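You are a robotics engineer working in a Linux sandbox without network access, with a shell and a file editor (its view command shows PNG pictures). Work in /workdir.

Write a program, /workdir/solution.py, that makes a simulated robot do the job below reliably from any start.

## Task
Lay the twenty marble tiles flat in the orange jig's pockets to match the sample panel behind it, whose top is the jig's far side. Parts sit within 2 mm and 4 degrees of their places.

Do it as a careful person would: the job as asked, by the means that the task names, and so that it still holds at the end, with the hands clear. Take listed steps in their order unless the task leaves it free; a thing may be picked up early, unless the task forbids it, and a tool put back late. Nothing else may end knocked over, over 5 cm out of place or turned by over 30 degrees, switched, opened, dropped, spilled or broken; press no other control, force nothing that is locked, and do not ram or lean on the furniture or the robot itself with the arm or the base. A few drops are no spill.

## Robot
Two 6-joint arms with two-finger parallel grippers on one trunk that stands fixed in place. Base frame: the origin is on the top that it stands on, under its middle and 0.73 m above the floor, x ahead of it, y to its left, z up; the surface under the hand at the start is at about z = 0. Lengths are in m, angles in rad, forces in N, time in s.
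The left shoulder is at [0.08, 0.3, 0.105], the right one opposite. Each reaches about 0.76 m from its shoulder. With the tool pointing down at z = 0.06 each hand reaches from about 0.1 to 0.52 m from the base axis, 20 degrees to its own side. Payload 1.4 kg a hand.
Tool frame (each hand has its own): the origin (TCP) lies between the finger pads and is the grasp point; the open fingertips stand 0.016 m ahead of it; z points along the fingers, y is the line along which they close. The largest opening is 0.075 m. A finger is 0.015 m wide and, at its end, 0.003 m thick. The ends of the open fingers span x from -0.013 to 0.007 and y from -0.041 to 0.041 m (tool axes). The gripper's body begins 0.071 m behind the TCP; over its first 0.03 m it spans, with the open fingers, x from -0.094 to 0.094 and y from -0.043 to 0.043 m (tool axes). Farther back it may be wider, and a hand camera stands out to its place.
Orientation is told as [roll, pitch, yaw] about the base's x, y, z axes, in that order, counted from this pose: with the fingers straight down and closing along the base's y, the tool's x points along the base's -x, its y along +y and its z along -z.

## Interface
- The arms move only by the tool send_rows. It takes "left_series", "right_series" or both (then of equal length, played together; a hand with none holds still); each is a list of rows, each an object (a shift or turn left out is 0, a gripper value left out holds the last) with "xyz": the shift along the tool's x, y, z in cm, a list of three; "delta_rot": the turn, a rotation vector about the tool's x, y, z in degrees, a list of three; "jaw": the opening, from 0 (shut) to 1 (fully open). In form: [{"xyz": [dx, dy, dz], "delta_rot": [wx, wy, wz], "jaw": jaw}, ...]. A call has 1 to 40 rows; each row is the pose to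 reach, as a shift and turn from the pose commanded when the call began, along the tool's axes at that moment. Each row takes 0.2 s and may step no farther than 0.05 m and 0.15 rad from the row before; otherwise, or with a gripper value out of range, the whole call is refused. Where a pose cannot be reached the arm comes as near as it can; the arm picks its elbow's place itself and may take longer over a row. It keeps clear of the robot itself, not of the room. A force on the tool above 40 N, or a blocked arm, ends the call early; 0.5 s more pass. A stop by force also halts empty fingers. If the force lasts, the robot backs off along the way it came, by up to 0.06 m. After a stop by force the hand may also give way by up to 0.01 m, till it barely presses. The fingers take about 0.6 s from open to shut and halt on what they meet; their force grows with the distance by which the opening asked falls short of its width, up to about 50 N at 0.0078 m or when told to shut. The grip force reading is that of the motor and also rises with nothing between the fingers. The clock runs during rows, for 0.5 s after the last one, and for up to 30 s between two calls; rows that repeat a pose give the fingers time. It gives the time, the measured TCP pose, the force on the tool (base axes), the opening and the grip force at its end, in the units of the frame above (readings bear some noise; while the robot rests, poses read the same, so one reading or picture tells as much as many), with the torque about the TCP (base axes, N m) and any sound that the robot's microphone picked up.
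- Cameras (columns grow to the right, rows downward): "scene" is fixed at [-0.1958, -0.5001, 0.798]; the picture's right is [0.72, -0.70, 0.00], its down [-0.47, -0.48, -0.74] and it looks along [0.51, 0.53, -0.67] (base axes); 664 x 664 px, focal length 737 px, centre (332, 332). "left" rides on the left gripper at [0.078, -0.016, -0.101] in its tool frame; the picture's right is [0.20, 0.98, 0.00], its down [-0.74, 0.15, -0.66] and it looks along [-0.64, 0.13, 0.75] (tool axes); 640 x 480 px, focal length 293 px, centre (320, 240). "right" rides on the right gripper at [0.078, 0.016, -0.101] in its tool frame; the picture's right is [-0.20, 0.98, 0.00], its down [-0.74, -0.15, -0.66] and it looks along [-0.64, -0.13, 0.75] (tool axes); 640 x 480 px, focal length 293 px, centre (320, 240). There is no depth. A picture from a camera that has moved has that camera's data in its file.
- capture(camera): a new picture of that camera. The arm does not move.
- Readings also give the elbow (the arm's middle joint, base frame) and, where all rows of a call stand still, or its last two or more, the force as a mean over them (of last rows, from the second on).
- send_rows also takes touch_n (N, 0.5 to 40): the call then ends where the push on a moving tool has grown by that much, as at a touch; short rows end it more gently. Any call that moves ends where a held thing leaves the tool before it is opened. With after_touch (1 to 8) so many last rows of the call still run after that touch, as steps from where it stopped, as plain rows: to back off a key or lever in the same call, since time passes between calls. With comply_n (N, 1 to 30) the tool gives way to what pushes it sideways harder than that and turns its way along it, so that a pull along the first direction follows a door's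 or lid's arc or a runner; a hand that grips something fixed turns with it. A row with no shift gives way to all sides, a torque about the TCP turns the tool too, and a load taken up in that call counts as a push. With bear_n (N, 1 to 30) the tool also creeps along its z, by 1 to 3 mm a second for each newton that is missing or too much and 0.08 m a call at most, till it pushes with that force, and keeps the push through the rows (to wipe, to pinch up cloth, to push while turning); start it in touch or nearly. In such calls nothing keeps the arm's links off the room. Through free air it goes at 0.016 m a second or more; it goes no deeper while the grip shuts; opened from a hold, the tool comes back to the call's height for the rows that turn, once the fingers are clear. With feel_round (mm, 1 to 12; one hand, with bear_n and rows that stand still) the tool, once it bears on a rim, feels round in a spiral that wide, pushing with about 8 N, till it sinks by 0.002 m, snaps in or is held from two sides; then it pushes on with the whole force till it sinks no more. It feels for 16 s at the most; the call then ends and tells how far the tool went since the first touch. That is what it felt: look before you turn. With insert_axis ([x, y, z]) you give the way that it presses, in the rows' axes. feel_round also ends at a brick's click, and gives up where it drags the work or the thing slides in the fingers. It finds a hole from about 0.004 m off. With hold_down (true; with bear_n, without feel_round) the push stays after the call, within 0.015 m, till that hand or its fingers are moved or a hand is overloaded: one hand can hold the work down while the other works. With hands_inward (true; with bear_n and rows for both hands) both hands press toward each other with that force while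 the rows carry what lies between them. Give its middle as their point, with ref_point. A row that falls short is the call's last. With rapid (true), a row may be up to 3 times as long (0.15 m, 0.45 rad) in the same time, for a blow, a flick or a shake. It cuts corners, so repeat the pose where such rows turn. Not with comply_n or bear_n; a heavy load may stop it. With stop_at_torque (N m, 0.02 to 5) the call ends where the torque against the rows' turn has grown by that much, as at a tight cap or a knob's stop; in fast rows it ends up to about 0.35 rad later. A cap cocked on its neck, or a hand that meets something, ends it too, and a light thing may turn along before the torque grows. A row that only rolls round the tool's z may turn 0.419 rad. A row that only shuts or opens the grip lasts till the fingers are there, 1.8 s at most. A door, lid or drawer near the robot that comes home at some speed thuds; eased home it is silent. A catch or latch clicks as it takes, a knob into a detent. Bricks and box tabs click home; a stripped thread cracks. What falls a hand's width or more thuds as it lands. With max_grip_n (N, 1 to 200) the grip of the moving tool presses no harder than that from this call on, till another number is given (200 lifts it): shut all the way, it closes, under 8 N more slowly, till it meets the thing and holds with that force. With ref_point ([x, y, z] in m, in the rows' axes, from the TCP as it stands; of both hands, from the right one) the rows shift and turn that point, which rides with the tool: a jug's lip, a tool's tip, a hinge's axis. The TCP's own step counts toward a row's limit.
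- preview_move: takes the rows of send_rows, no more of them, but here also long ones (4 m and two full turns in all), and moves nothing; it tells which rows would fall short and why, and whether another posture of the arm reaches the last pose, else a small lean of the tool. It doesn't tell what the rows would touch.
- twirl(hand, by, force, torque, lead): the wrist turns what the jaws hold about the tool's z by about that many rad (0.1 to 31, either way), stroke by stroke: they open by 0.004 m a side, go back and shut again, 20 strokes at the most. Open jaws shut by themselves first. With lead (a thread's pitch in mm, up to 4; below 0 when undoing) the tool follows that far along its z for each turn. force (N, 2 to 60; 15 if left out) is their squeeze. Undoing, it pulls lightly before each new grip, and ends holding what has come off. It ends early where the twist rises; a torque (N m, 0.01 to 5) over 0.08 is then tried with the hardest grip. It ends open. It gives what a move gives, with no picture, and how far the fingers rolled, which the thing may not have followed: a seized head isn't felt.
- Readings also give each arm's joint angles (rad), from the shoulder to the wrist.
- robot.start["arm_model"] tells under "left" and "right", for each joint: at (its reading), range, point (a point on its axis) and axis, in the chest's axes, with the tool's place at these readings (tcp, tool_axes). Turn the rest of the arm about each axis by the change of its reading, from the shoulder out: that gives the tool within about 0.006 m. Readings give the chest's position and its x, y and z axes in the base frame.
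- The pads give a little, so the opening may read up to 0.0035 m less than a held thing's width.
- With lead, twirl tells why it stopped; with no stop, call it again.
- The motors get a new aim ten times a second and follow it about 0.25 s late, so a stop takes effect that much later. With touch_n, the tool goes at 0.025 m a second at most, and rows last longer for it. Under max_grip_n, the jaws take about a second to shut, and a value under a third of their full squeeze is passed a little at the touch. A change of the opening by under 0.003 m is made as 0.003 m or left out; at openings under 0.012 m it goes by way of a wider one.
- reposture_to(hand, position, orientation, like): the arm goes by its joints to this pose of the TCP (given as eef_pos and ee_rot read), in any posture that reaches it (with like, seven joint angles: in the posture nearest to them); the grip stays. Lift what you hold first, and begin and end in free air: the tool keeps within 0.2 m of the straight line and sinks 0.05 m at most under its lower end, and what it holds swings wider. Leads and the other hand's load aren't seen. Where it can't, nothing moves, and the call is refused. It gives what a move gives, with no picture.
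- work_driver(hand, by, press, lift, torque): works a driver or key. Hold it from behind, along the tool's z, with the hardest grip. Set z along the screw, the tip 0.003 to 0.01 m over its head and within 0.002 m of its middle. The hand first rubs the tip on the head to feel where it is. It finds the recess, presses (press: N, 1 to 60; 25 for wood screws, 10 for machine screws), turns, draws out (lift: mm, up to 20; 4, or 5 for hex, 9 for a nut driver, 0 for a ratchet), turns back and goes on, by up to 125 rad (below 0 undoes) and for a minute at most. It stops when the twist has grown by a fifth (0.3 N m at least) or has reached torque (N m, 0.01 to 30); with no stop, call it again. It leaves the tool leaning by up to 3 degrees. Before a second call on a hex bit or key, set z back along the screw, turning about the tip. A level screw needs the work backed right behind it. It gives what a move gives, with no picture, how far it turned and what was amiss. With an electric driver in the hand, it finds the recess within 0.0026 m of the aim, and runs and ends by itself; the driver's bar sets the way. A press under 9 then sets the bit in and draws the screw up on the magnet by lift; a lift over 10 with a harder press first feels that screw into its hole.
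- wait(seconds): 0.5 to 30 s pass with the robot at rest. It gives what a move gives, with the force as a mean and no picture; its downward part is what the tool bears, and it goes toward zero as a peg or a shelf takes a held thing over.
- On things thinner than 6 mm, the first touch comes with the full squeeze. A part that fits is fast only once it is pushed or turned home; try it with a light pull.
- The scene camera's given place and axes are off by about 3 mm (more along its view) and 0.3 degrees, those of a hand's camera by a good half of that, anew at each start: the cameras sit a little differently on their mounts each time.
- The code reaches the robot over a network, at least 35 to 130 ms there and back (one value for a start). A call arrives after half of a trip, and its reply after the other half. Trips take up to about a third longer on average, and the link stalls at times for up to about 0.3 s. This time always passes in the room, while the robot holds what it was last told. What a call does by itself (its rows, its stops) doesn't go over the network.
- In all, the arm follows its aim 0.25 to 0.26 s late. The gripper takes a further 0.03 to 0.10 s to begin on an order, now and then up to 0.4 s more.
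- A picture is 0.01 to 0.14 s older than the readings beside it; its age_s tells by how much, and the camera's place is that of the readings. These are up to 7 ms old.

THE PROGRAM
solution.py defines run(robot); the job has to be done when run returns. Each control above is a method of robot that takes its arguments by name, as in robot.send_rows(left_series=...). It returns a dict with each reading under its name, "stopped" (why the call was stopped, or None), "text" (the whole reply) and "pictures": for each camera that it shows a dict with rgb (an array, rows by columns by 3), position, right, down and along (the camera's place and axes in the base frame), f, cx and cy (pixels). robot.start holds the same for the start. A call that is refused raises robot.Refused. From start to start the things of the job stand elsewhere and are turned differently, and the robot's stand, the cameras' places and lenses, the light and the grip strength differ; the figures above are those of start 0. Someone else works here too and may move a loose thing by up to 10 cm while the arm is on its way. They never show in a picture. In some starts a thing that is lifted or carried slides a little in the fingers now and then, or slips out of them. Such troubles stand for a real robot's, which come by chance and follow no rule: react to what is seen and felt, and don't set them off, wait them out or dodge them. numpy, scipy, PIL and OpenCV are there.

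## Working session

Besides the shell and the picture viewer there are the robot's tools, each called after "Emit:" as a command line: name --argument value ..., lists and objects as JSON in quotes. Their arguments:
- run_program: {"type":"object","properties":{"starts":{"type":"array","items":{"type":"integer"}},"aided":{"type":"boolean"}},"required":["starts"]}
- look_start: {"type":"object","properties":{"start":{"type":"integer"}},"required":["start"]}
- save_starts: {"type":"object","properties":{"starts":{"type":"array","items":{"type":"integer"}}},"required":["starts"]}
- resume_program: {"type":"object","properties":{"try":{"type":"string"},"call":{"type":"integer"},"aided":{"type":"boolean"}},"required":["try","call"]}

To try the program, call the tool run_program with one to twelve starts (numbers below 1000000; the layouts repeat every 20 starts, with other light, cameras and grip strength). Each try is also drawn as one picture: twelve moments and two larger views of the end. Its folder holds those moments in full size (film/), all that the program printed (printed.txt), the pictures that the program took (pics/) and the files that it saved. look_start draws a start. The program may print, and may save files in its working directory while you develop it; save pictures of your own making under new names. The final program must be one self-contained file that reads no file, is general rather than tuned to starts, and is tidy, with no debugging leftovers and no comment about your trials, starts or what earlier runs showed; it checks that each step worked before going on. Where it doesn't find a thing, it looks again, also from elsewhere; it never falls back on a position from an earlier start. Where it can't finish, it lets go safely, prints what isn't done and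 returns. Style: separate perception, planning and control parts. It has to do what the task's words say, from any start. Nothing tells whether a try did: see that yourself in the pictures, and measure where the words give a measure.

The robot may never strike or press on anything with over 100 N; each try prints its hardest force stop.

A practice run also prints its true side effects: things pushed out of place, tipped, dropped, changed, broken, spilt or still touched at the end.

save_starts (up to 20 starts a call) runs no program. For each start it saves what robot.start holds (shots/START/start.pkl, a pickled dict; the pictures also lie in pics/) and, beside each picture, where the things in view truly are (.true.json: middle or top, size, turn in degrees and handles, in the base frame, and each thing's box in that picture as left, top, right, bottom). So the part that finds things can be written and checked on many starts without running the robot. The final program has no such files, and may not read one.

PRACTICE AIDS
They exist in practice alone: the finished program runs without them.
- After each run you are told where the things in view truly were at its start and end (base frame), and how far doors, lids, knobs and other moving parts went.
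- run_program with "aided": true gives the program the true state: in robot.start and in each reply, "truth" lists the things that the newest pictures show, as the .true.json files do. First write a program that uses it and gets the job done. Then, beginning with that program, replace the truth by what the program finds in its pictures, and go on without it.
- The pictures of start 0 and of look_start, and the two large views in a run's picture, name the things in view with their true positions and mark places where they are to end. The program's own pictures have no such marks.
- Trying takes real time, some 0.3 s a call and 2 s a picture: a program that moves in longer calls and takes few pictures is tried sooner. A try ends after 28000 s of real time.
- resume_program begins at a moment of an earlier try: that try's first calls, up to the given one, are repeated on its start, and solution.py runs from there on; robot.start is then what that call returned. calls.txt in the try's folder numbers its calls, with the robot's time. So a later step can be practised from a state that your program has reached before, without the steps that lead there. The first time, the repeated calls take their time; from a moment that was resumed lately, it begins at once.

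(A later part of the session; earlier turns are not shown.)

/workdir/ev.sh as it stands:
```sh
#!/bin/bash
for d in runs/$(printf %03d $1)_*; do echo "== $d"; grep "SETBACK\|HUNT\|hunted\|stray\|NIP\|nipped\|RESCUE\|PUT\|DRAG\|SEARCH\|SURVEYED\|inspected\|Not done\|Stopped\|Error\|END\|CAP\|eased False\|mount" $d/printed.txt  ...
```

```bash
cd /workdir && cp v/final_030.py solution.py && ./ev.sh 41
```

```text
== runs/041_start176
[0 0s]    mount left 0.68 [0.2, 1.3, -1.7, -0.0, -0.1, 0.0]
[0 0s]    mount right 0.83 [0.4, -0.4, -1.4, -0.2, -0.0, 0.1]
[11 32s]    mount right 0.89 [0.5, -0.4, -1.4, -0.1, -0.0, 0.1]
[16 47s]    mount left 0.82 [0.4, 1.3, -1.6, -0.1, -0.1, 0.1]
[18 50s] SURVEYED [0.34 0.05] 0.36 wwwwrggggyggggywwwwr 15
[244 415s] NIP [] white [57, 27, 15] [0.414, 0.081, 0.016] yaw 90 tilt 0 -3.2 [0.4, -1.1, 2.6, -4.9, -0.0, 0.0]
[255 429s]   nipped 3.9 [True] [-0.0, 0.4, 0.0, 0.0, 0.0, 0.0]
[515 806s] PUT yellow [27, 27, 15] [0.38, -0.108, 0.008] yaw 60 tilt 0
[538 840s]   eased False [-0.0, 0.6, 6.1, 0.3, -0.2, 0.1]
[552 857s]   eased False [-0.8, 0.0, 5.9, 0.3, 0.2, 0.1]
[567 886s] DRAG left green [57, 27, 15] [0.142, 0.317, 0.007] yaw 116 tilt 0 [-0.06  0.    0.  ] tilt 25 tip [11.  4.]
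[590 940s] PUT green [57, 27, 15] [0.38, -0.11, 0.008] yaw -80 tilt 0
[615 980s] SEARCH []
[660 1084s]   inspected 7 7 7 7 5 5 7 8 6 6 7 7 9 11 6 5 9 10 6 7
[661 1089s] END cpu 136
== runs/041_start184
[0 0s]    mount left 0.87 [1.2, 1.1, -0.6, -0.0, -0.0, 0.0]
[0 0s]    mount right 0.73 [1.8, -0.7, -1.6, 0.0, -0.0, -0.1]
[5 15s]    mount right 0.79 [1.9, -0.6, -1.6, 0.2, -0.0, -0.2]
[11 36s]    mount left 0.87 [1.2, 1.1, -0.6, -0.0, -0.0, 0.0]
[13 38s] SURVEYED [0.33 0.15] 0.08 wwwwrggggyggggywwwwr 20
[16 53s] SETBACK a white tile isn't where it was
[22 68s] SETBACK a green tile isn't where it was
[97 199s] SETBACK a green tile slipped out of the fingers
[98 202s] HUNT green [57, 27, 15] [0.351, 0.121, 0.049] yaw 90 tilt 0 0.075 {}
[102 216s]    stray 2 ('green [57, 27, 15] [0.353, 0.168, 0.021] yaw 92 tilt 6', np.float64(0.46)) cpu 5.9
[102 216s]   hunted True
[102 216s] RESCUE left green [57, 27, 15] [0.353, 0.168, 0.021] yaw 92 tilt 6 w 57 tip [353.0, 168.0, 20.0] tilt 0
[113 245s] PUT green [57, 27, 15] [0.474, 0.286, 0.008] yaw 0 tilt 0
[114 248s] HUNT green [57, 27, 15] [0.474, 0.286, 0.008] yaw 0 tilt 0 0.075 {}
[116 251s]   hunted True
[158 314s] SETBACK a white tile isn't where it was
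[345 624s] SETBACK stopped in row 1 (left hand): the force on the tool passed its limit at 40 N (the readings are from after the stop); the commanded pose is now the meas
[431 761s]   eased False [2.7, 1.5, 4.5, 0.6, -0.6, -0.0]
[579 985s] DRAG left white [57, 27, 15] [0.145, 0.261, 0.008] yaw 88 tilt 0 [-0.06  0.    0.  ] tilt 35 tip [41.  7.]
[595 1021s] SETBACK a white tile slipped out of the fingers
[596 1023s] HUNT white [57, 27, 15] [0.271, 0.194, 0.065] yaw 93 tilt 0 0.075 {}
[598 1027s]   hunted True
[613 1059s]   eased False [0.4, 1.7, 4.6, 0.6, -0.0, 0.2]
[633 1113s]   inspected 6 7 6 6 4 8 5 9 6 6 5 6 5 8 6 5 9 3 5 6
[634 1117s] END cpu 145
== runs/041_start186
[0 0s]    mount left 0.79 [1.8, -2.1, -0.8, -0.0, -0.0, 0.0]
[0 0s]    mount right 0.81 [-1.8, 0.4, 1.8, -0.1, -0.0, 0.1]
[5 16s]    mount right 0.81 [-1.8, 0.4, 1.8, -0.1, -0.0, 0.1]
[10 31s]    mount left 0.83 [1.7, -2.0, -0.6, 0.0, -0.0, 0.1]
[15 44s] SURVEYED [0.35 0.05] 0.11 wwwwrggggyggggywwwwr 15
[304 502s]   eased False [-0.6, -0.0, 5.3, 0.2, -0.2, -0.1]
[316 518s]   eased False [0.3, -0.2, 5.2, -0.2, -0.1, -0.1]
[325 528s] NIP [] red [27, 27, 15] [0.309, 0.007, 0.016] yaw 0 tilt 0 -4.1 [-0.4, -0.3, 2.4, -10.6, -0.0, -0.0]
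[336 548s]   nipped -1.3 [False] [-3.5, -1.7, 5.0, 0.0, 0.0, 0.0]
[363 600s]   eased False [0.6, 1.2, 6.7, 0.5, -0.1, -0.3]
[370 611s]   eased False [0.1, 1.4, 6.6, 0.4, -0.4, -0.0]
[381 626s]   eased False [1.0, 0.8, 6.2, 0.3, -0.3, 0.0]
[389 643s] NIP [] white [57, 27, 15] [0.278, 0.022, 0.016] yaw 90 tilt 0 -4.2 [1.0, 0.0, 2.6, -0.1, -11.5, -1.2]
[405 667s]   nipped 0.9 [False] [-0.4, 0.4, 0.0, 0.0, 0.0, 0.0]
[574 904s]   eased False [0.9, 0.6, 6.1, 0.7, 0.0, 0.2]
[591 927s] SETBACK there is no room to take a yellow tile this way
[611 971s] PUT red [27, 27, 15] [0.393, 0.213, 0.008] yaw -80 tilt 0
[638 1010s] DRAG right yellow [27, 27, 15] [0.605, -0.122, 0.007] yaw 73 tilt 0 [0.   0.06 0.  ] tilt 35 tip [  3. -26.]
[664 1068s] PUT yellow [27, 27, 15] [0.233, -0.107, 0.008] yaw 140 tilt 0
[695 1138s]   inspected 10 7 7 6 3 7 6 5 4 7 4 6 6 6 6 5 7 9 10 6
[696 1144s] END cpu 141
== runs/041_start187
[0 0s]    mount left 0.76 [3.0, 0.0, -1.0, 0.0, -0.0, -0.0]
[0 0s]    mount right 0.73 [-0.8, 2.6, 1.7, 0.0, -0.0, -0.1]
[5 14s]    mount right 0.84 [-0.6, 2.6, 1.5, 0.0, -0.1, -0.1]
[10 26s]    mount left 0.84 [3.0, 0.1, -0.9, 0.1, -0.0, -0.0]
[15 38s] SURVEYED [0.29 0.1 ] -0.13 wwwwrggggyggggywwwwr 15
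[202 357s] SETBACK a white tile isn't where it was
[202 357s] SETBACK the left hand has no clear way
[359 605s]   eased False [-0.8, 1.4, 5.3, 0.6, 0.3, 0.2]
[369 620s]   eased False [-0.6, 1.7, 4.8, 0.6, 0.0, 0.4]
[489 789s] SETBACK there is no room to take a yellow tile this way
[499 813s] SETBACK the left hand has no clear way
[499 813s] SETBACK the left hand has no clear way
[505 843s] PUT yellow [27, 27, 15] [0.356, 0.258, 0.008] yaw 60 tilt 0
[549 910s] PUT white [57, 27, 15] [0.335, 0.258, 0.008] yaw -160 tilt 0
[579 981s]   inspected 6 7 8 8 3 5 6 13 6 7 8 7 7 7 5 5 7 6 6 8
[580 985s] END cpu 140
== runs/041_start199
[0 0s]    mount left 0.77 [-0.7, 1.2, -1.5, -0.0, -0.1, -0.0]
[0 0s]    mount right 0.85 [0.4, 0.1, -0.6, -0.1, -0.0, 0.0]
[5 15s]    mount right 0.85 [0.4, 0.1, -0.6, -0.1, -0.0, 0.0]
[10 33s]    mount left 0.77 [-0.7, 1.2, -1.5, -0.0, -0.1, -0.0]
[12 35s] SURVEYED [0.36 0.15] 0.26 wwwwrggggyggggywwwwr 19
[15 47s] SETBACK a green tile isn't where it was
[113 187s] NIP [] green [57, 27, 15] [0.348, 0.18, 0.016] yaw 90 tilt 0 -3.3 [-0.0, 1.1, 2.6, 4.9, 0.0, 0.0]
[125 201s]   nipped 1.0 [True] [0.4, -0.4, 0.0, 0.0, 0.0, 0.0]
[127 206s] NIP [] green [57, 27, 15] [0.378, 0.12, 0.016] yaw 90 tilt 0 -3.0 [-0.3, 0.8, 2.4, -0.0, 10.6, -0.0]
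[138 222s]   nipped 0.2 [False] [0.8, 0.4, 0.0, 0.0, 0.0, 0.0]
[267 390s] NIP [] white [57, 27, 15] [0.422, 0.226, 0.016] yaw 0 tilt 0 -5.1 [1.9, -0.4, 2.6, 0.0, -4.9, 0.0]
[280 405s]   nipped 2.7 [True] [-0.4, 0.4, 0.0, 0.0, 0.0, 0.0]
[366 521s] SETBACK a yellow tile slipped out of the fingers
[367 523s] SETBACK the left hand fell short
[367 523s] HUNT yellow [27, 27, 15] [0.444, 0.152, 0.061] yaw -38 tilt 2 0.075 {}
[370 533s]   hunted True
[450 636s] SETBACK a white tile slipped out of the fingers
[452 640s] HUNT white [57, 27, 15] [0.316, -0.08, 0.035] yaw 84 tilt 0 0.075 {}
[454 646s]   hunted True
[546 774s]   eased False [1.7, 0.6, 5.0, 0.6, -0.5, -0.3]
[590 828s]   eased False [1.3, 0.8, 7.4, 0.6, -0.7, -0.0]
[601 844s]   eased False [-0.9, 2.0, 5.6, 0.6, 0.1, -0.1]
[616 862s]   eased False [0.0, 1.0, 7.5, 0.5, -0.4, -0.0]
[620 866s] NIP [] white [57, 27, 15] [0.348, 0.09, 0.016] yaw 90 tilt 0 -6.1 [-0.4, 2.8, 2.6, 5.4, 0.1, 1.2]
[631 886s]   nipped 3.2 [True] [-0.0, 0.4, 0.0, 0.0, 0.0, 0.0]
[675 951s] SETBACK the tile has slid too far in the fingers to be laid
[682 966s] PUT white [57, 27, 15] [0.203, 0.13, 0.008] yaw 100 tilt 0
[753 1084s] PUT yellow [27, 27, 15] [0.344, -0.031, 0.007] yaw 20 tilt 0
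[781 1144s]   inspected 7 8 7 12 5 6 5 7 6 6 8 8 8 6 4 6 9 10 12 7
[782 1149s] END cpu 149
== runs/041_start78
[0 0s]    mount left 0.84 [-1.0, 0.5, 1.1, 0.1, -0.0, -0.0]
[0 0s]    mount right 0.81 [-0.1, 0.4, -1.3, 0.0, -0.0, -0.0]
[5 17s]    mount right 0.81 [-0.1, 0.4, -1.3, 0.0, -0.0, -0.0]
[10 32s]    mount left 0.84 [-1.0, 0.5, 1.1, 0.1, -0.0, -0.0]
[12 34s] SURVEYED [0.35 0.05] -0.03 wwwwrggggyggggywwwwr 20
[195 359s]   eased False [0.4, 0.6, 5.2, 0.2, -0.3, 0.1]
[238 431s] NIP [] red [27, 27, 15] [0.392, 0.096, 0.016] yaw 0 tilt 0 -3.7 [0.3, 0.3, 2.4, 10.6, -0.3, -3.0]
[250 445s]   nipped 2.3 [False] [-0.0, -0.8, 0.0, 0.0, 0.0, 0.0]
[569 907s] NIP [] red [27, 27, 15] [0.302, 0.006, 0.016] yaw 0 tilt 0 -3.7 [-2.1, -0.4, 2.5, -0.1, 11.1, 1.2]
[583 929s]   nipped 0.9 [True] [-0.4, -0.4, 0.0, 0.0, 0.0, 0.0]
[589 949s]   inspected 8 7 6 5 3 7 8 8 4 5 4 6 7 7 7 6 10 8 6 6
[590 954s] END cpu 119
```

```bash
cd /workdir && grep -n "^\[33[0-9]\|^\[34[0-9]\|^\[35[0-2]" runs/041_start184/printed.txt | cut -c1-330; cat t76.py; echo; cat t81.py; echo; grep -n "^\[19[6-9]\|^\[20[0-6]\|^\[48[5-9]\|^\[49[0-9]\|^\[50[0-6]" runs/041_start187/printed.txt | cut -c1-220
```

```text
214:[331 600s]    look inn [0.3, -0.2, 0.1, 0.0, -0.1, -0.1] jig 570/0.94 meas 1 loose 9 
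215:[334 606s] LAY 2
216:[337 610s]    look inn [-0.3, 0.1, -0.6, -0.0, -0.1, 0.0] jig 649/0.97 meas 1 loose 8 held 1.00/0.73 [-0.1, -0.2, 1.4, 0.2, 0.0, -0.1]
217:[340 614s]    look inn [0.1, -0.6, 0.4, 0.0, -0.1, 0.1] jig 721/0.97 meas 1 loose 8 held 1.00/0.69 [-0.6, -0.3, 2.2, 0.1, 0.4, 0.1]
218:[342 615s]    look inn [0.0, 0.2, 0.3, 0.0, 0.1, 0.0] jig 723/0.96 meas 1 loose 8 held 1.00/0.67 [-0.4, -0.3, 1.9, 0.1, 0.3, 0.1]
219:[342 615s]   ease from [0.1, -0.1, 9.2, 0.0, 0.2, -0.2]
220:[344 623s]   eased True [-0.1, -0.2, 1.9, -0.0, 0.1, -0.2]
221:[345 624s] SETBACK stopped in row 1 (left hand): the force on the tool passed its limit at 40 N (the readings are from after the stop); the commanded pose is now the measured one
223:[345 624s] PICK left white [57, 27, 15] [0.546, 0.393, 0.008] yaw 121 tilt 0 w 27 tilt 10 rim True pocket 1
224:[348 631s]    look inn [0.1, -0.2, -1.4, 0.1, 0.1, 0.0] jig 29/0.93 meas 1 loose 8 
225:[348 631s]      doubt 2:+0.0
226:[351 634s]    look inn [0.2, 0.0, 0.3, -0.0, 0.1, -0.0] jig 29/0.93 meas 1 loose 8 
227:[351 634s]      doubt 2:+0.0
from dev import *
np.set_printoptions(precision=3)
L=runlog(sys.argv[1]); S=sys.argv[2]
for n in range(int(sys.argv[3]),int(sys.argv[4])+1):
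    name,kw,r=L['log'][n-1]
    if name=='capture':
        p=r['pictures'][kw['camera']]; print(n,'cap',np.round(p['position'],4),np.round(p['along'],3),p.get('age_s'),[k for k in r if k not in('pictures','truth')][:6]); continue
    print(n,r['time'],len(kw.get(S+'_series',[])),np.array(r[S+'_eef_pos']),np.array(r[S+'_ee_rot']),'F',r[S+'_ft_force'],'T',r[S+'_torque'],r[S+'_joint angles'],r['stopped'])

from dev import *
L=runlog(sys.argv[1]); a,b=int(sys.argv[2]),int(sys.argv[3])
cmd={s:read_pose(L['start'],s) for s in SIDES}
for n,(name,kw,r) in enumerate(L['log'],1):
    if name!='send_rows' or isinstance(r,tuple): continue
    s='left' if 'left_series' in kw else 'right'; rows=kw[s+'_series']
    P=np.array([cmd[s]@nudge(np.eye(4),np.r_[np.array(x['xyz'])/100,np.array(x['delta_rot'])*DEG]) for x in rows]); cmd[s]=P[-1]
    if a<=n<=b:
        rd=read_pose(r,s); d=difference(cmd[s],rd)
        print(n,s,len(rows),'read',(rd[:3,3]/MM).round(1),'lag',(d[:3]/MM).round(1),(d[3:]/DEG).round(1),'F',r[s+'_ft_force'],'w',r[s+'_gripper_width'],'cmd z',(P[:,2,3]/MM).round(0), [k for k in r if 'reach' in k])

117:[196 348s]   eased True [0.3, -0.9, -0.8, -0.3, -0.2, -0.2]
118:[200 352s]    look inn [-0.0, 0.4, -0.3, 0.0, -0.0, -0.0] jig 494/0.95 meas 0 loose 14 
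119:[200 352s]      doubt 11:+1.1
120:[200 352s]   laid 7 seating 1.1 [0.0, 0.4, 0.0, 0.0, 0.0, 0.0]
121:[200 352s] PICK left white [57, 27, 15] [0.155, -0.073, 0.007] yaw 76 tilt 0 w 27 tilt 0 rim True pocket 2
122:[202 357s]    look inn [-0.0, 1.2, -1.0, -0.6, 0.1, 0.0] jig 0/0.00 meas 5 loose 14 
123:[202 357s]      doubt 11:+1.1
124:[202 357s] SETBACK a white tile isn't where it was
126:[202 357s] PICK left white [57, 27, 15] [0.074, -0.079, 0.007] yaw 109 tilt 0 w 57 tilt 0 rim True pocket 15
127:[202 357s] SETBACK the left hand has no clear way
129:[202 357s] PICK left green [57, 27, 15] [0.201, 0.423, 0.008] yaw 88 tilt 0 w 57 tilt 0 rim True pocket 13
130:[204 366s]    look inn [-0.2, 0.1, -0.2, -0.1, -0.1, 0.0] jig 0/0.00 meas 1 loose 14 
131:[204 366s]      doubt 11:+1.1
132:[206 368s]    look inn [0.1, -0.1, 0.2, 0.0, 0.1, 0.0] jig 0/0.00 meas 1 loose 14 
133:[206 368s]      doubt 11:+1.1
293:[486 778s]    look inn [0.9, -0.9, 0.0, 0.1, 0.0, -0.1] jig 916/0.98 meas 0 loose 2 
294:[486 778s]      doubt 8:+1.2
295:[486 778s]   laid 18 seating 1.2 [-0.4, 0.0, 0.0, 0.0, 0.0, 0.0]
296:[486 778s] PICK right yellow [27, 27, 15] [0.036, -0.161, 0.008] yaw 45 tilt 0 w 27 tilt 5 rim True pocket 14
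297:[489 789s]    look inn [0.2, 0.1, -1.1, -0.0, 0.0, -0.0] jig 687/0.98 meas 1 loose 2 
298:[489 789s]      doubt 8:+1.2
299:[489 789s] SETBACK there is no room to take a yellow tile this way
301:[489 789s] PICK left yellow [27, 27, 15] [0.034, -0.161, 0.008] yaw 45 tilt 0 w 27 tilt 35 rim False pocket 14
302:[492 804s]    look inn [-0.1, 0.1, 1.5, 0.2, 0.1, -0.0] jig 687/0.98 meas 1 loose 2 
303:[492 804s]      doubt 8:+1.2
304:[495 808s]    look inn [0.3, -0.3, -1.6, -0.2, -0.2, 0.0] jig 687/0.98 meas 1 loose 2 
305:[495 808s]      doubt 8:+1.2
306:[499 813s] SETBACK the left hand has no clear way
308:[499 813s] SETBACK the left hand has no clear way
310:[501 836s]    look inn [1.5, -0.7, 0.5, 0.3, -0.1, 0.0] jig 595/0.97 meas 0 loose 1 held 0.97/0.70 [0.2, -0.1, 0.5, -0.2, -0.3, 0.0]
311:[505 843s] PUT yellow [27, 27, 15] [0.356, 0.258, 0.008] yaw 60 tilt 0
312:[505 843s] PICK left yellow [27, 27, 15] [0.356, 0.258, 0.008] yaw 60 tilt 0 w 27 tilt 0 rim True pocket 14
```

```bash
cd /workdir && python t76.py 41:184 left 335 348; python t81.py 41:184 335 348; sed -n 1,110p parts/a_kin.py
```

```text
335 606.4 1 [ 0.094 -0.129  0.073] [-0.086 -0.052 -0.387] F [-1.2, 3.8, -1.9] T [-0.04, 0.0, 0.04] [1.405, 0.63, 0.0, 1.196, 1.216, 1.571, 1.016] None
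336 610.3 16 [0.376 0.155 0.066] [-0.035 -0.087  0.073] F [0.3, 0.6, -1.1] T [0.0, 0.02, 0.02] [0.377, 0.37, 0.0, 1.609, 1.068, 1.578, 0.45] None
337 cap [0.291 0.136 0.159] [ 0.697  0.159 -0.699] 0.041 ['stopped', 'taken']
338 612.2 2 [0.378 0.156 0.059] [-0.037 -0.098  0.082] F [2.9, -1.3, -0.6] T [-0.03, 0.02, 0.0] [0.374, 0.37, 0.0, 1.639, 1.03, 1.58, 0.452] None
339 613.8 5 [0.377 0.156 0.045] [-0.035 -0.091  0.079] F [-0.7, 0.7, 0.4] T [-0.02, -0.01, 0.01] [0.377, 0.384, 0.0, 1.674, 0.988, 1.58, 0.452] None
340 cap [0.291 0.136 0.138] [ 0.699  0.161 -0.697] 0.048 ['stopped', 'taken']
341 615.4 1 [0.378 0.155 0.043] [-0.035 -0.093  0.072] F [0.8, 0.0, 0.1] T [0.0, 0.04, -0.04] [0.377, 0.389, 0.0, 1.674, 0.981, 1.58, 0.445] None
342 cap [0.292 0.137 0.137] [ 0.701  0.156 -0.696] 0.027 ['stopped', 'taken']
343 620.2 17 [0.377 0.155 0.039] [-0.044 -0.108  0.068] F [2.4, -0.3, 2.9] T [0.06, -0.03, -0.02] [0.379, 0.379, 0.0, 1.705, 0.942, 1.578, 0.445] None
344 622.9 10 [0.377 0.155 0.036] [-0.035 -0.094  0.07 ] F [0.4, -0.9, 2.0] T [-0.05, 0.08, 0.02] [0.377, 0.393, 0.0, 1.698, 0.951, 1.581, 0.445] None
345 624.0 1 [0.377 0.157 0.041] [-0.039 -0.105  0.068] F [-0.1, 0.3, 1.0] T [-0.02, 0.03, 0.0] [0.375, 0.375, 0.0, 1.698, 0.956, 1.581, 0.442] stopped in row 1 (left hand): the force on the tool passed its limit at 40 N (the readings are from after the stop); the commanded pose is now the measured one
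346 625.6 2 [0.375 0.156 0.051] [-0.033 -0.094  0.065] F [0.3, -0.3, 0.1] T [0.02, -0.04, -0.05] [0.379, 0.372, 0.0, 1.665, 1.005, 1.581, 0.442] None
347 630.7 22 [0.561 0.41  0.064] [-0.096  0.19   2.166] F [-1.7, 0.7, 0.7] T [0.0, 0.0, 0.01] [-0.349, 0.813, 0.0, 0.977, 1.21, 1.412, 1.838] None
348 cap [0.598 0.366 0.178] [-0.324  0.37  -0.871] 0.029 ['stopped', 'taken']
335 left 1 read [  93.8 -128.9   73.3] lag [-2.3 -4.   1.3] [-0.1  0.  -0.5] F [-1.2, 3.8, -1.9] w 0.0265 cmd z [75.] []
336 left 16 read [376.3 155.3  65.8] lag [ 0.1 -3.8  0.7] [ 0.  -0.2 -0. ] F [0.3, 0.6, -1.1] w 0.0265 cmd z [78. 87. 93. 92. 92. 91. 91. 90. 89. 89. 88. 88. 86. 78. 69. 67.] []
338 left 2 read [377.7 156.4  58.6] lag [-0.3 -4.  -1.4] [ 0.1  0.3 -0.3] F [2.9, -1.3, -0.6] w 0.0265 cmd z [62. 57.] []
339 left 5 read [376.6 155.6  45.2] lag [ 0.3 -4.1 -2. ] [ 0.   0.2 -0.3] F [-0.7, 0.7, 0.4] w 0.0265 cmd z [56. 52. 48. 44. 43.] []
341 left 1 read [377.7 155.5  43.4] lag [-0.4 -4.  -2.2] [ 0.  -0.  -0.4] F [0.8, 0.0, 0.1] w 0.0265 cmd z [41.] []
343 left 17 read [377.3 154.6  39. ] lag [-0.4 -3.4 -7.8] [ 0.5  0.8 -0.1] F [2.4, -0.3, 2.9] w 0.0265 cmd z [40. 38. 36. 34. 32. 31. 31. 31. 31. 31. 31. 31. 31. 31. 31. 31. 31.] []
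344 left 10 read [377.2 155.5  36.1] lag [-0.2 -4.1 -4.9] [ 0.  -0.1 -0.2] F [0.4, -0.9, 2.0] w 0.0265 cmd z [31. 31. 31. 31. 31. 31. 31. 31. 31. 31.] []
345 left 1 read [377.  156.7  41.4] lag [ -0.   -5.3 -10.2] [ 0.2  0.6 -0.1] F [-0.1, 0.3, 1.0] w 0.0304 cmd z [31.] []
346 left 2 read [375.1 156.3  51.3] lag [ 1.6 -5.7 -6.1] [-0.1 -0.1 -0.1] F [0.3, -0.3, 0.1] w 0.0304 cmd z [38. 45.] []
347 left 22 read [560.6 409.6  63.7] lag [  1.   -5.1 -12.1] [-0.   0.7  0.3] F [-1.7, 0.7, 0.7] w 0.0406 cmd z [46. 50. 54. 59. 63. 66. 66. 67. 67. 68. 68. 68. 69. 69. 70. 70. 70. 70. 66. 60. 53. 52.] []


# ---- The robot -----------------------------------------------------------------------

TOOL_DOWN = np.diag([-1.0, 1.0, -1.0])
TIP = 15.5 * MM
TIP_HALF_WIDTH = 5.8 * MM
MAX_OPENING = 75 * MM

ARM_BASES = {"left": np.array([0.06, 0.3, 0.105]), "right": np.array([0.06, -0.3, 0.105])}
OUTWARD = {"left": 1, "right": -1}
SHOULDER_OFFSET, UPPER_ARM, FOREARM, FOREARM_BEND, WRIST_LINK = 0.02, 0.264, 0.25224, 0.24017, 0.074
WRIST_IN_TOOL = np.array([-0.044, 0, -0.1662])
JOINT_RANGES = np.array([[-2.2, 2.2], [-1.536, 2.059], [0.5, 3.054], [-1.536, 1.536], [-1.536, 1.536], [-2.059, 2.059]])

BASE_PLATES = [Box(make_pose(position=base * [1, 1, 0]), (0.037, 0.101, 0.02)) for base in ARM_BASES.values()]
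# Spheres as (x, y, z, radius).
MAST = np.array([[0, 0, -0.01, 0.06], [0, 0, 0.05, 0.042]] + [[0.02 - 0.33 * z, 0, z, 0.03] for z in np.arange(0.1, 0.6, 0.05)])
GRIPPER = np.array([[-65, 30, -85, 26], [-65, -30, -85, 26], [-15, 30, -82, 24], [-15, -30, -82, 24], [82, 12, -106, 20],
                    [82, -12, -106, 20], [35, 0, -118, 20], [-44, 0, -120, 34], [-44, 0, -170, 34]]) * MM
GUARDED_HAND = np.array([[5, 41, -1, 16], [5, -41, -1, 16], [-19, 36, -22, 28], [-19, -36, -22, 28], [-1, 56, -58, 24],
                         [-1, -56, -58, 24], [-65, 48, -70, 34], [-65, -48, -70, 34], [89, 21, -126, 24]]) * MM


def other_side(side):
    return SIDES[side == "left"]


def joint_angles(side, pose):
    """The joint angles that give this tool pose, or that stretch the arm toward it."""
    wrist = apply(pose, WRIST_IN_TOOL) - ARM_BASES[side]
    swing = np.arctan2(wrist[..., 1], wrist[..., 0])
    rest = turn_z(-swing) @ pose[..., :3, :3] @ TOOL_DOWN
    lean, roll = np.arctan2(rest[..., 0, 2], rest[..., 2, 2]), -np.arcsin(np.clip(rest[..., 1, 2], -1, 1))
    twist = np.arctan2(rest[..., 1, 0], rest[..., 1, 1])
    out = np.hypot(wrist[..., 0], wrist[..., 1]) - SHOULDER_OFFSET + WRIST_LINK * np.sin(lean)
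    up = wrist[..., 2] + WRIST_LINK * np.cos(lean)
    span = np.clip(np.hypot(out, up), UPPER_ARM - FOREARM + MM, UPPER_ARM + FOREARM - 0.1 * MM)
    shoulder = np.arctan2(out, up) - np.arccos((UPPER_ARM ** 2 + span ** 2 - FOREARM ** 2) / (2 * UPPER_ARM * span))
    elbow = np.arccos((span ** 2 - UPPER_ARM ** 2 - FOREARM ** 2) / (2 * UPPER_ARM * FOREARM)) + FOREARM_BEND
    return np.stack([swing, shoulder, elbow, lean + np.pi - shoulder - elbow, roll, twist], -1)


def joint_axes(side, angles):
    """A point on each joint's axis, the axes, and the tool's pose at these joint angles."""
    swing, shoulder, elbow, wrist, roll, twist = np.moveaxis(angles, -1, 0)
    plane = turn_z(swing)
    lean = shoulder + elbow + wrist - np.pi
    upper, fore, down = ((plane @ turn_y(angle))[..., 2] for angle in (shoulder, shoulder + elbow - FOREARM_BEND, lean + np.pi))
    links = [0 * down, SHOULDER_OFFSET * plane[..., 0], UPPER_ARM * upper, FOREARM * fore, WRIST_LINK * down, 0 * down]
    points = ARM_BASES[side] + np.cumsum(np.stack(links, -2), axis=-2)
    rolled = plane @ turn_y(lean) @ turn_x(roll)
    rotation = rolled @ turn_z(twist) @ TOOL_DOWN
    axes = np.stack([plane[..., 2], plane[..., 1], plane[..., 1], plane[..., 1], rolled[..., 0], rolled[..., 2]], -2)
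    return points, axes, make_pose(rotation, points[..., 5, :] - rotation @ WRIST_IN_TOOL)


def joint_margin(angles):
    """How far the tightest joint is from its stop; below zero where the pose is out of reach."""
    return np.minimum(angles - JOINT_RANGES[:, 0], JOINT_RANGES[:, 1] - angles).min(-1)


def arm_spheres(side, pose):
    """Spheres round an arm at this tool pose: gripper and wrist first, upper arm and its post last."""
    points, axes, _ = joint_axes(side, joint_angles(side, pose))
    base, shoulder, elbow, pitch, wrist = np.moveaxis(points[..., :5, :], -2, 0)
    crook = elbow + 0.06 * np.cross(pitch - elbow, axes[..., 2, :]) / FOREARM
    parts = [(wrist + 0.052 * axes[..., 4, :], 0.038), (pitch, 0.042)]
    parts += [(crook + share * (pitch - crook), 0.036) for share in np.linspace(0, 0.8, 5)] + [(elbow, 0.052)]
    parts += [(shoulder + share * (elbow - shoulder), 0.04) for share in np.linspace(0.8, 0.2, 4)]
    parts += [(base, 0.048), (base - [0, 0, 0.06], 0.042)]
    centres = np.concatenate([apply(pose, GRIPPER[:, :3]), np.stack([centre for centre, _ in parts], -2)], -2)
    radii = np.r_[GRIPPER[:, 3], [radius for _, radius in parts]]
    return np.concatenate([centres, np.broadcast_to(radii[:, None], centres.shape[:-1] + (1,))], -1)


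HAND_SPHERES, UPPER_ARM_SPHERES, MOVING_SPHERES = slice(0, len(GRIPPER) + 1), slice(-6, None), slice(0, -2)


def sphere_gap(first, second):
    """The least gap between two sets of spheres."""
    between = np.linalg.norm(first[..., :, None, :3] - second[..., None, :, :3], axis=-1)
    return (between - first[..., :, None, 3] - second[..., None, :, 3]).min((-1, -2))


def base_gap(side, pose):
    """How far the hand stays from the zones round the arms' bases that the robot won't enter."""
    centres = apply(pose, GUARDED_HAND[:, :3] * [1, -OUTWARD[side], 1])
    centres = centres - np.where(centres[..., 1:2] > 0, ARM_BASES["left"], ARM_BASES["right"])
    foot = Box(make_pose(position=(0, 0, -0.105)), (0.002, 0.07, 0.047)).distance(centres) - 0.033
    return (np.minimum(foot, np.linalg.norm(centres, axis=-1) - 0.058) - GUARDED_HAND[:, 3]).min(-1)


def finger_sections(opening, side):
    """Cross-sections of one finger in the tool's frame, from its tip upward."""
    levels = [(15.6, -5.8, 6.6, 2.6, 2.6), (-11, -27.5, 6.8, 7.5, 5), (-48, -58, 8, 29, 12), (-71, -75, 10, 33, 20)]
    sections = np.array([[[far, 0, z], [near, 0, z], [near, thick, z], [far, thin, z]]
                         for z, far, near, thick, thin in levels]) * MM
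    return (sections + [0, opening / 2, 0]) * [1, side, 1]


def finger_points(opening):
    """Points on the outsides of both fingers in the tool's frame, closest together near the tips."""
    points = []
    for side in (-1, 1):
        tip, middle, root, _ = finger_sections(opening, side)
        for section in [*np.linspace(tip, middle, 5), (middle + root) / 2, root]:
            points += [section[:2], np.linspace(section[2], section[3], 4)]
    return np.concatenate(points)
```

```bash
cd /workdir && cat parts/a_head.py parts/d_bench.py
```

```text
"""Lay twenty marble tiles in the jig's pockets so that they match the sample panel.

The file has four parts: geometry, perception, planning and control; run() ties them together.
Lengths are in m and angles in rad. Poses are 4 x 4 matrices in the robot's base frame.
"""
import contextlib
import copy
import functools
import itertools
from collections import namedtuple

import cv2
import numpy as np
from scipy.optimize import linear_sum_assignment
from scipy.spatial.transform import Rotation


# ======================================================================================
# Geometry
# ======================================================================================

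MM = 0.001
DEG = np.pi / 180
SIDES = ("left", "right")


# ---- Poses ---------------------------------------------------------------------------

inverse = np.linalg.inv


def turn(vector):
    vector = np.asarray(vector, float)
    return Rotation.from_rotvec(vector.reshape(-1, 3)).as_matrix().reshape(vector.shape[:-1] + (3, 3))


def turn_x(angle):
    return turn(np.multiply.outer(angle, [1, 0, 0]))


def turn_y(angle):
    return turn(np.multiply.outer(angle, [0, 1, 0]))


def turn_z(angle):
    return turn(np.multiply.outer(angle, [0, 0, 1]))


def make_pose(rotation=np.eye(3), position=(0, 0, 0)):
    pose = np.zeros(np.broadcast_shapes(np.shape(rotation)[:-2], np.shape(position)[:-1]) + (4, 4))
    pose[..., :3, :3], pose[..., :3, 3], pose[..., 3, 3] = rotation, position, 1
    return pose


def apply(pose, points):
    shift = pose[..., :3, 3] if np.ndim(points) == 1 else pose[..., None, :3, 3]
    return np.asarray(points) @ np.swapaxes(pose[..., :3, :3], -1, -2) + shift


def nudge(pose, step):
    """The pose shifted by step[:3] and turned about its own origin by step[3:]."""
    return make_pose(turn(step[..., 3:]) @ pose[..., :3, :3], pose[..., :3, 3] + step[..., :3])


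def difference(goal, pose):
    """The step that nudges pose onto goal."""
    rotation = Rotation.from_matrix(goal[..., :3, :3] @ np.swapaxes(pose[..., :3, :3], -1, -2))
    return np.concatenate([goal[..., :3, 3] - pose[..., :3, 3], rotation.as_rotvec()], -1)


def carried_step(start, end):
    """The matrix that turns a nudge about one point into the same motion as a nudge about another."""
    matrix = np.eye(6)
    matrix[:3, 3:] = np.cross(np.eye(3), end - start).T
    return matrix


def raised(pose, height):
    return make_pose(position=np.multiply.outer(height, [0, 0, 1])) @ pose


def yaw_of(pose):
    return np.arctan2(pose[..., 1, 0], pose[..., 0, 0])


def spread(*sigmas):
    """A covariance with these standard deviations."""
    return np.diag(np.square(sigmas))


def flat_spread(shift, yaw):
    """The covariance of a thing that is known to lie flat."""
    return spread(shift, shift, 0.03 * MM, 0.03 * DEG, 0.03 * DEG, yaw)


class Box:
    def __init__(self, pose, half):
        self.pose, self.half = pose, np.asarray(half)

    @staticmethod
    def between(frame, low, high):
        return Box(frame @ make_pose(position=np.add(low, high) / 2), np.subtract(high, low) / 2)

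    @property
    def xy(self):
        return self.pose[:2, 3]

    def corners(self):
        return apply(self.pose, np.array(list(itertools.product((-1, 1), repeat=3))) * self.half)

    def distance(self, points):
        """Distance of points from the surface, below zero inside."""
        beyond = np.abs(apply(inverse(self.pose), points)) - self.half
        return np.linalg.norm(np.maximum(beyond, 0), axis=-1) + np.minimum(beyond.max(-1), 0)


# ---- Tiles, jig and workstation ------------------------------------------------------

PITCH = 30 * MM
TILE_HEIGHT = 15 * MM
LONG = (57 * MM, 27 * MM, TILE_HEIGHT)
SQUARE = (27 * MM, 27 * MM, TILE_HEIGHT)
TILE_SIZES = {"white": LONG, "green": LONG, "red": SQUARE, "yellow": SQUARE}

FLOOR = 8 * MM
RIB_TOP = 13 * MM
LAID_TOP = FLOOR + TILE_HEIGHT
PLATE = np.array([[-100, -100], [110, -100], [110, 100], [-100, 100]]) * MM

# Pockets as (row, column, rows, columns); row 0 is the far side, column 0 the left one.
PINWHEEL = [(0, 0, 2, 1), (0, 1, 1, 2), (1, 2, 2, 1), (2, 0, 1, 2), (1, 1, 1, 1)]
POCKETS = [(r + top, c + left, h, w) for top in (0, 3) for left in (0, 3) for r, c, h, w in PINWHEEL]


class Tile(Box):
    """A tile: its colour, the pose of its middle and how well that is known.

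    Its z is the axis nearest to upright, so a tile that stands on an edge has its size in another order.
    """

    def __init__(self, colour, pose, covariance=None, size=None):
        self.size = size or TILE_SIZES[colour]
        super().__init__(pose, np.array(self.size) / 2)
        self.colour, self.covariance = colour, covariance
        self.prior = pose, covariance
        self.match, self.support, self.seen = 0.0, 0.0, 0

    def moved_to(self, pose, covariance):
        return Tile(self.colour, pose, covariance, self.size)

    @property
    def lies_flat(self):
        return self.size[2] == TILE_HEIGHT

    @property
    def is_stray(self):
        """Whether it lies otherwise than flat on the bench."""
        return self.pose[2, 3] > TILE_HEIGHT / 2 + MM

    def face_up(self):
        """The same tile with its size in the usual order, and its upper broad face as its top."""
        length, _, normal = self.pose[:3, np.argsort(-self.half, kind="stable")].T
        normal = np.copysign(1, normal[2]) * normal
        return Tile(self.colour, make_pose(np.c_[length, np.cross(normal, length), normal], self.pose[:3, 3]))

    @property
    def symmetry(self):
        return np.pi / 2 if self.half[0] == self.half[1] else np.pi

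    def alike(self, pose):
        """All poses in which the tile fills the same space as in this one."""
        return pose @ make_pose(turn_z(np.arange(0, 1.99 * np.pi, self.symmetry)))


def pocket_pose(jig, pocket):
    """The pose of a tile that lies in this pocket."""
    row, column, rows, columns = pocket
    middle = [(3 - row - rows / 2) * PITCH, (3 - column - columns / 2) * PITCH, FLOOR + TILE_HEIGHT / 2]
    return jig @ make_pose(turn_z(np.pi / 2 if columns > rows else 0), middle)


def rib_segments():
    """The middle lines of the ribs' tops in the jig's frame, cell by cell."""
    ends = set()
    for row, column, rows, columns in POCKETS:
        for r in range(row, row + rows):
            ends |= {((r, c), (r + 1, c)) for c in (column, column + columns)}
        for c in range(column, column + columns):
            ends |= {((r, c), (r, c + 1)) for r in (row, row + rows)}
    flat = (3 - np.array(sorted(ends))) * PITCH
    return np.concatenate([flat, np.full((len(flat), 2, 1), RIB_TOP)], axis=2)


RIBS = rib_segments()
PANEL_MIDDLE = np.array([0.254, 0, 0.12])


def over_jig(jig, xy, margin=0.0):
    local = (xy - jig[:2, 3]) @ jig[:2, :2]
    return np.all((local > PLATE.min(0) - margin) & (local < PLATE.max(0) + margin), axis=-1)


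def jig_boxes(jig):
    """The bench, the jig's plate and the block that its ribs enclose."""
    return [Box.between(jig, (-2, -2, -0.05), (2, 2, 0)), Box.between(jig, (*PLATE.min(0), -0.05), (*PLATE.max(0), FLOOR)),
            Box.between(jig, RIBS.min((0, 1)) * [1, 1, 0], RIBS.max((0, 1)))]


def furniture(jig):
    """Keep-out boxes for what is built round the jig: sample panel and its foot, board, display stand, walls."""
    return [Box.between(jig @ make_pose(turn_y(30 * DEG), (0.207, 0, 0)), (-0.018, -0.115, 0.01), (0.08, 0.115, 0.285)),
            Box.between(jig, (0.2, -0.115, -0.05), (0.37, 0.115, 0.014)),
            Box.between(jig @ make_pose(turn_y(28 * DEG), (0.173, 0, 0)), (0, -0.75, 0), (0.1, -0.285, 0.31)),
            Box.between(jig, (-0.115, -1.2, -0.05), (0.11, -0.378, 0.06)),
            Box.between(jig, (-1.0, 0.487, -0.1), (1.0, 1.0, 2.0)),
            Box.between(jig, (0.388, -2.0, -0.1), (1.0, 1.0, 2.0))]


# ---- What is known of the bench ------------------------------------------------------

GROUND_STEP = 5 * MM
PLAIN_SEATING = 2.5


def top_points(tile):
    grid = np.linspace(-0.75, 0.75, 5)
    return apply(tile.pose, np.array([[a, b, 1] for a in grid for b in grid]) * tile.half)


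def same_place(first, second):
    return np.linalg.norm(first.pose[:3, 3] - second.pose[:3, 3]) < 14 * MM


def pooled_support(bodies):
    """How many edge points of these bodies showed, and what share of them fitted."""
    seen = sum(body.seen for body in bodies)
    return seen, sum(body.seen * body.support for body in bodies) / max(seen, 1)


class LaidTile(Tile):
    """A tile that was put into a pocket, with what pictures say for each way that it may lie there."""

    def __init__(self, colour, pose):
        super().__init__(colour, pose, flat_spread(0.6 * MM, 1 * DEG))
        poses, self.flat = ways_to_lie(self.size)
        self.ways, self.nips = pose @ poses, []
        self.forget()

    def forget(self):
        self.scores, self.most = np.zeros((2, len(self.ways)))

    def weigh(self, view, others):
        score, most = evidence(view, self, self.ways, others)
        self.scores += score
        self.most += most

    @property
    def likeliest(self):
        return self.ways[self.scores.argmax()]

    @property
    def is_missing(self):
        best = self.scores.argmax()
        return self.most[best] > 8 and self.scores[best] < 0.2 * self.most[best]

    @property
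    def seating(self):
        """By how much the pictures speak for a tile flat in its pocket against one that hangs on a rib."""
        return self.scores[self.flat].max() - self.scores[~self.flat].max()


class Bench:
    """The jig, the tiles in it, the loose tiles and the ground that has been seen bare."""

    def __init__(self, jig):
        self.jig = jig
        self.fixtures = furniture(jig) + BASE_PLATES
        self.pattern, self.loose, self.laid = None, [], {}
        x, y = np.meshgrid(np.arange(-0.4, 0.39, GROUND_STEP), np.arange(-0.56, 0.49, GROUND_STEP), indexing="ij")
        self.ground = apply(jig, np.stack([x, y, np.zeros_like(x)], -1))
        self.open = self.is_open(self.ground[..., :2])
        self.bare = np.zeros(x.shape, bool)

    def is_open(self, xy):
        """Whether a loose tile could lie here."""
        points = np.insert(xy, 2, TILE_HEIGHT / 2, axis=-1)
        free = np.min([box.distance(points) for box in self.fixtures], axis=0) > 6 * MM
        near = np.min([np.linalg.norm(xy - base[:2], axis=-1) for base in ARM_BASES.values()], axis=0) < 0.8
        return free & near & (xy[..., 0] > -0.04) & (np.linalg.norm(xy, axis=-1) > 0.065) & ~over_jig(self.jig, xy)

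    def headroom(self, xy):
        """How high the gripper's body has to stay at these places."""
        loose = np.reshape([tile.xy for tile in self.loose], (-1, 2))
        over_tile = np.any(np.linalg.norm(xy[..., None, :] - loose, axis=-1) < 55 * MM, axis=-1)
        return np.select([over_jig(self.jig, xy, 25 * MM), over_tile], [LAID_TOP + 12 * MM, TILE_HEIGHT + 5 * MM], 11 * MM)

    def tiles(self, apart_from=None):
        return [tile for tile in [*self.loose, *self.laid.values()] if tile is not apart_from]

    def strays(self):
        return [tile for tile in self.loose if tile.is_stray]

    def empty_pockets(self):
        return [pocket for pocket in POCKETS if pocket not in self.laid]

    def count(self, colour):
        return sum(tile.colour == colour for tile in self.tiles())

    def lacks(self, colour):
        return self.count(colour) < list(self.pattern.values()).count(colour)

    def proper_tile(self, pocket):
        return Tile(self.pattern[pocket], pocket_pose(self.jig, pocket))

    def is_covered(self, pocket):
        """Whether a stray tile lies in the way of this pocket."""
        points = top_points(self.proper_tile(pocket))
        return any(tile.distance(points).min() < 12 * MM for tile in self.strays())

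    def strike_off(self, tile):
        """Notes that no loose tile lies at this one's place any more."""
        self.loose = [other for other in self.loose if not same_place(other, tile)]

    def mark_laid(self, pocket):
        self.laid[pocket] = LaidTile(self.pattern[pocket], pocket_pose(self.jig, pocket))

    def add_stray(self, tile):
        """Notes a tile that has fallen; it counts as laid if it lies in or on a pocket that is meant for it."""
        for other in self.laid.values():
            if np.linalg.norm(other.xy - tile.xy) < 0.07:
                other.forget()
        for pocket in self.empty_pockets():
            if self.pattern[pocket] == tile.colour and tile.lies_flat:
                steps = np.abs(difference(tile.alike(tile.pose), pocket_pose(self.jig, pocket)))
                if np.any(np.all(steps < [4.5 * MM, 4.5 * MM, 4 * MM, 20 * DEG, 20 * DEG, 7 * DEG], axis=1)):
                    return self.mark_laid(pocket)
        self.loose.append(tile)

    # ---- Taking in a picture

    def study(self, view, held=None):
        """Fits the camera, the held tile and all else in view to a picture, and notes what it showed.

        Returns the loose tiles that it measured, or None if the picture can't be squared with the jig.
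        """
        laid, carried = [tile for tile in self.laid.values() if view.is_near(tile.xy)], [held] if held else []
        far = [tile for tile in self.laid.values() if tile not in laid]
        for radii in ((6, 4, 2.5), (14, 10, 6, 4, 2.5)):
            if held:
                held.pose = view.prior[0] @ inverse(view.pose) @ held.pose
            for body in [view] + laid:
                body.pose = body.prior[0]
            fit(view, radii, self.jig, laid, held, self.loose + far, rigid=True)
            tiles = self.tiles_in(view, carried)
            unseen = [known for known in self.loose if not any(same_place(known, tile) for tile in tiles)]
            fit(view, (2.5, 1.5, 1.5), self.jig, tiles + laid, held, unseen + far)
            seen, support = pooled_support([view] + laid)
            if seen < 80 or support > 0.7:
                break
        for tile in laid:
            tile.pose = tile.prior[0]
        if seen >= 80 and support < 0.5:
            return None
        for tile in tiles + carried:
            tile.match = match_of([view], tile, [other for other in tiles + laid + carried if other is not tile])
        measured = [tile for tile in tiles if tile.seen >= 10 and tile.match > 0.2 and tile.support + tile.match > 1.0
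                    and view.shows(top_points(tile), carried).mean() > 0.6]
        self.note_tiles(view, measured, carried)
        self.note_ground(view, carried)
        return measured

    def tiles_in(self, view, carried):
        """The loose tiles that may be in the picture: the known ones, and any that their colour gives away."""
        groups = [[tile] for tile in self.loose
                  if not tile.is_stray and view.is_near(tile.xy, 0.16) and view.shows(top_points(tile), carried).mean() > 0.5]
        for tile in find_tiles(view, self.is_open, [*self.laid.values(), *self.strays(), *carried]):
            group = next((group for group in groups if group[0].size == tile.size and same_place(group[0], tile)), None)
            if group:
                group.append(tile)
            elif tile.match > 0.6:
                groups.append([tile])
        tiles = [place_loose(view, group, [other for other in self.tiles() + carried if not same_place(other, group[0])])
                 for group in groups]
        return [tile for k, tile in enumerate(tiles) if not any(same_place(tile, other) for other in tiles[:k])]

    def note_tiles(self, view, measured, carried):
        def is_gone(tile):
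            shown = top_points(tile)[view.shows(top_points(tile), carried)]
            return view.is_near(tile.xy) and len(shown) > 15 and sample(view.colours["wood"], view.project(shown)).mean() > 0.7

        self.loose = [known for known in self.loose if not is_gone(known)]
        for tile in sorted(measured, key=lambda tile: tile.match):
            self.loose = [known for known in self.loose if tile.distance(known.pose[:3, 3]) > 5 * MM] + [tile]

    def weigh_laid(self, view, held):
        """Adds what a close picture says of the laid tiles that are still in doubt."""
        for tile in self.laid.values():
            if tile.seating < 2 * PLAIN_SEATING and np.linalg.norm(tile.pose[:3, 3] - view.eye) < 0.3:
                tile.weigh(view, self.tiles(tile) + ([held] if held else []))

    def note_ground(self, view, carried):
        cells = self.open & ~self.bare & view.is_near(self.ground[..., :2])
        points = self.ground[cells]
        self.bare[cells] = view.shows(points, self.loose + carried) & (sample(view.colours["wood"], view.project(points)) > 0.5)

    # ---- Room on the bench

    def room_on(self, cells, margin):
        """For each cell of the ground, how far it is inside these cells, less the loose tiles and a margin round them."""
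        for tile in self.loose:
            cells = cells & (tile.distance(self.ground) > margin)
        return cv2.distanceTransform(np.pad(cells, 1).astype(np.uint8), cv2.DIST_L2, 5)[1:-1, 1:-1] * GROUND_STEP

    def free_spots(self):
        """Places where a tile can be put down, and the room that each has."""
        room = self.room_on(self.bare, 3 * MM)[::4, ::4]
        return self.ground[::4, ::4][room > 38 * MM], room[room > 38 * MM]

    def unseen_spot(self, visited):
        """The most promising place where a tile could lie unseen, or None."""
        room = self.room_on(self.open & ~self.bare, 8 * MM)
        for spot in visited:
            room[np.linalg.norm(self.ground - spot, axis=-1) < 0.05] = 0
        spots, room = self.ground[room > 11 * MM], room[room > 11 * MM]
        if len(spots) == 0:
            return None
        return spots[np.argmin(np.linalg.norm(spots - self.jig[:3, 3], axis=1) - 4 * np.minimum(room, 0.04))]
```

```bash
cd /workdir && cat parts/zz_stress.py; cat runs/032_start78/printed.txt; sed -n 1,220p parts/b_psearch.py | grep -n "def \|class " 
```

```text
_OFF = {2: (0, 3, 0), 3: (3, 0, 0), 4: (0, 0, 7), 7: (2.5, 2.5, 0), 9: (0, -3, 0), 12: (-3, 0, 0), 14: (0, 2.5, 4), 17: (0, -2.5, 0), 19: (2.5, 0, 0), 22: (0, 2.5, 0)}
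_DROP = {5: (0, 0, 0), 10: (12, 9, 20), 15: (-20, 14, 40), 20: (6, -5, 10)}
_ease, _miss, _lay = Job.ease_in, Job.load_miss, Job.lay
def _lay2(j, h, p):
    _D['lays'] += 1; _D['first'] = True; return _lay(j, h, p)
def _ease2(j, h, p):
    if _D['lays'] not in _OFF: return _ease(j, h, p)
    x, y, a = _OFF[_D['lays']]; _say('  FORCED OFFSET', x, y, a)
    q = p @ make_pose(turn_z(a * DEG), (x * MM, y * MM, 0))
    h.settle(raised(q, 8 * MM) @ inverse(h.load.pose), 0.7 * MM, 1.5 * MM); return True
def _miss2(j, h, p):
    if _D['lays'] in _DROP and _D.pop('first', 0):
        x, y, a = _DROP[_D['lays']]; _say('  FORCED DROP', x, y, a)
        h.shift(nudge(h.pose, np.array([x * MM, y * MM, 0, 0, 0, a * DEG]))); h.set_opening(h.opening + 12 * MM)
    return _miss(j, h, p)
Job.lay, Job.ease_in, Job.load_miss = _lay2, _ease2, _miss2
Setback: the right camera's picture doesn't match the jig
Setback: a red tile isn't where it was
Setback: a white tile isn't where it was
Setback: a white tile isn't where it was
Setback: a white tile isn't where it was
Setback: a white tile isn't where it was
All twenty tiles lie in their pockets.
10:def probes(size):
25:def edge_strength(view, pixels):
33:def evidence(view, tile, poses, others):
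58:def best_pose(merit, poses, covariance, rounds=4):
70:def poses_round(pose, covariance, count):
78:def resting_poses(size, jig, tiles, places):
82:    def cells(points):
111:def ways_to_lie(size):
122:def place_loose(view, guesses, others):
135:def place_held(view, held, slide):
139:    def surprise(poses):
143:    def merit(poses):
154:def match_of(views, tile, others):
160:def beyond_known(view, colour, jig, tiles):
167:    def draw(stretches):
189:def find_stray(views, colour, spot, reach, jig, others):
209:        def merit(poses):
```

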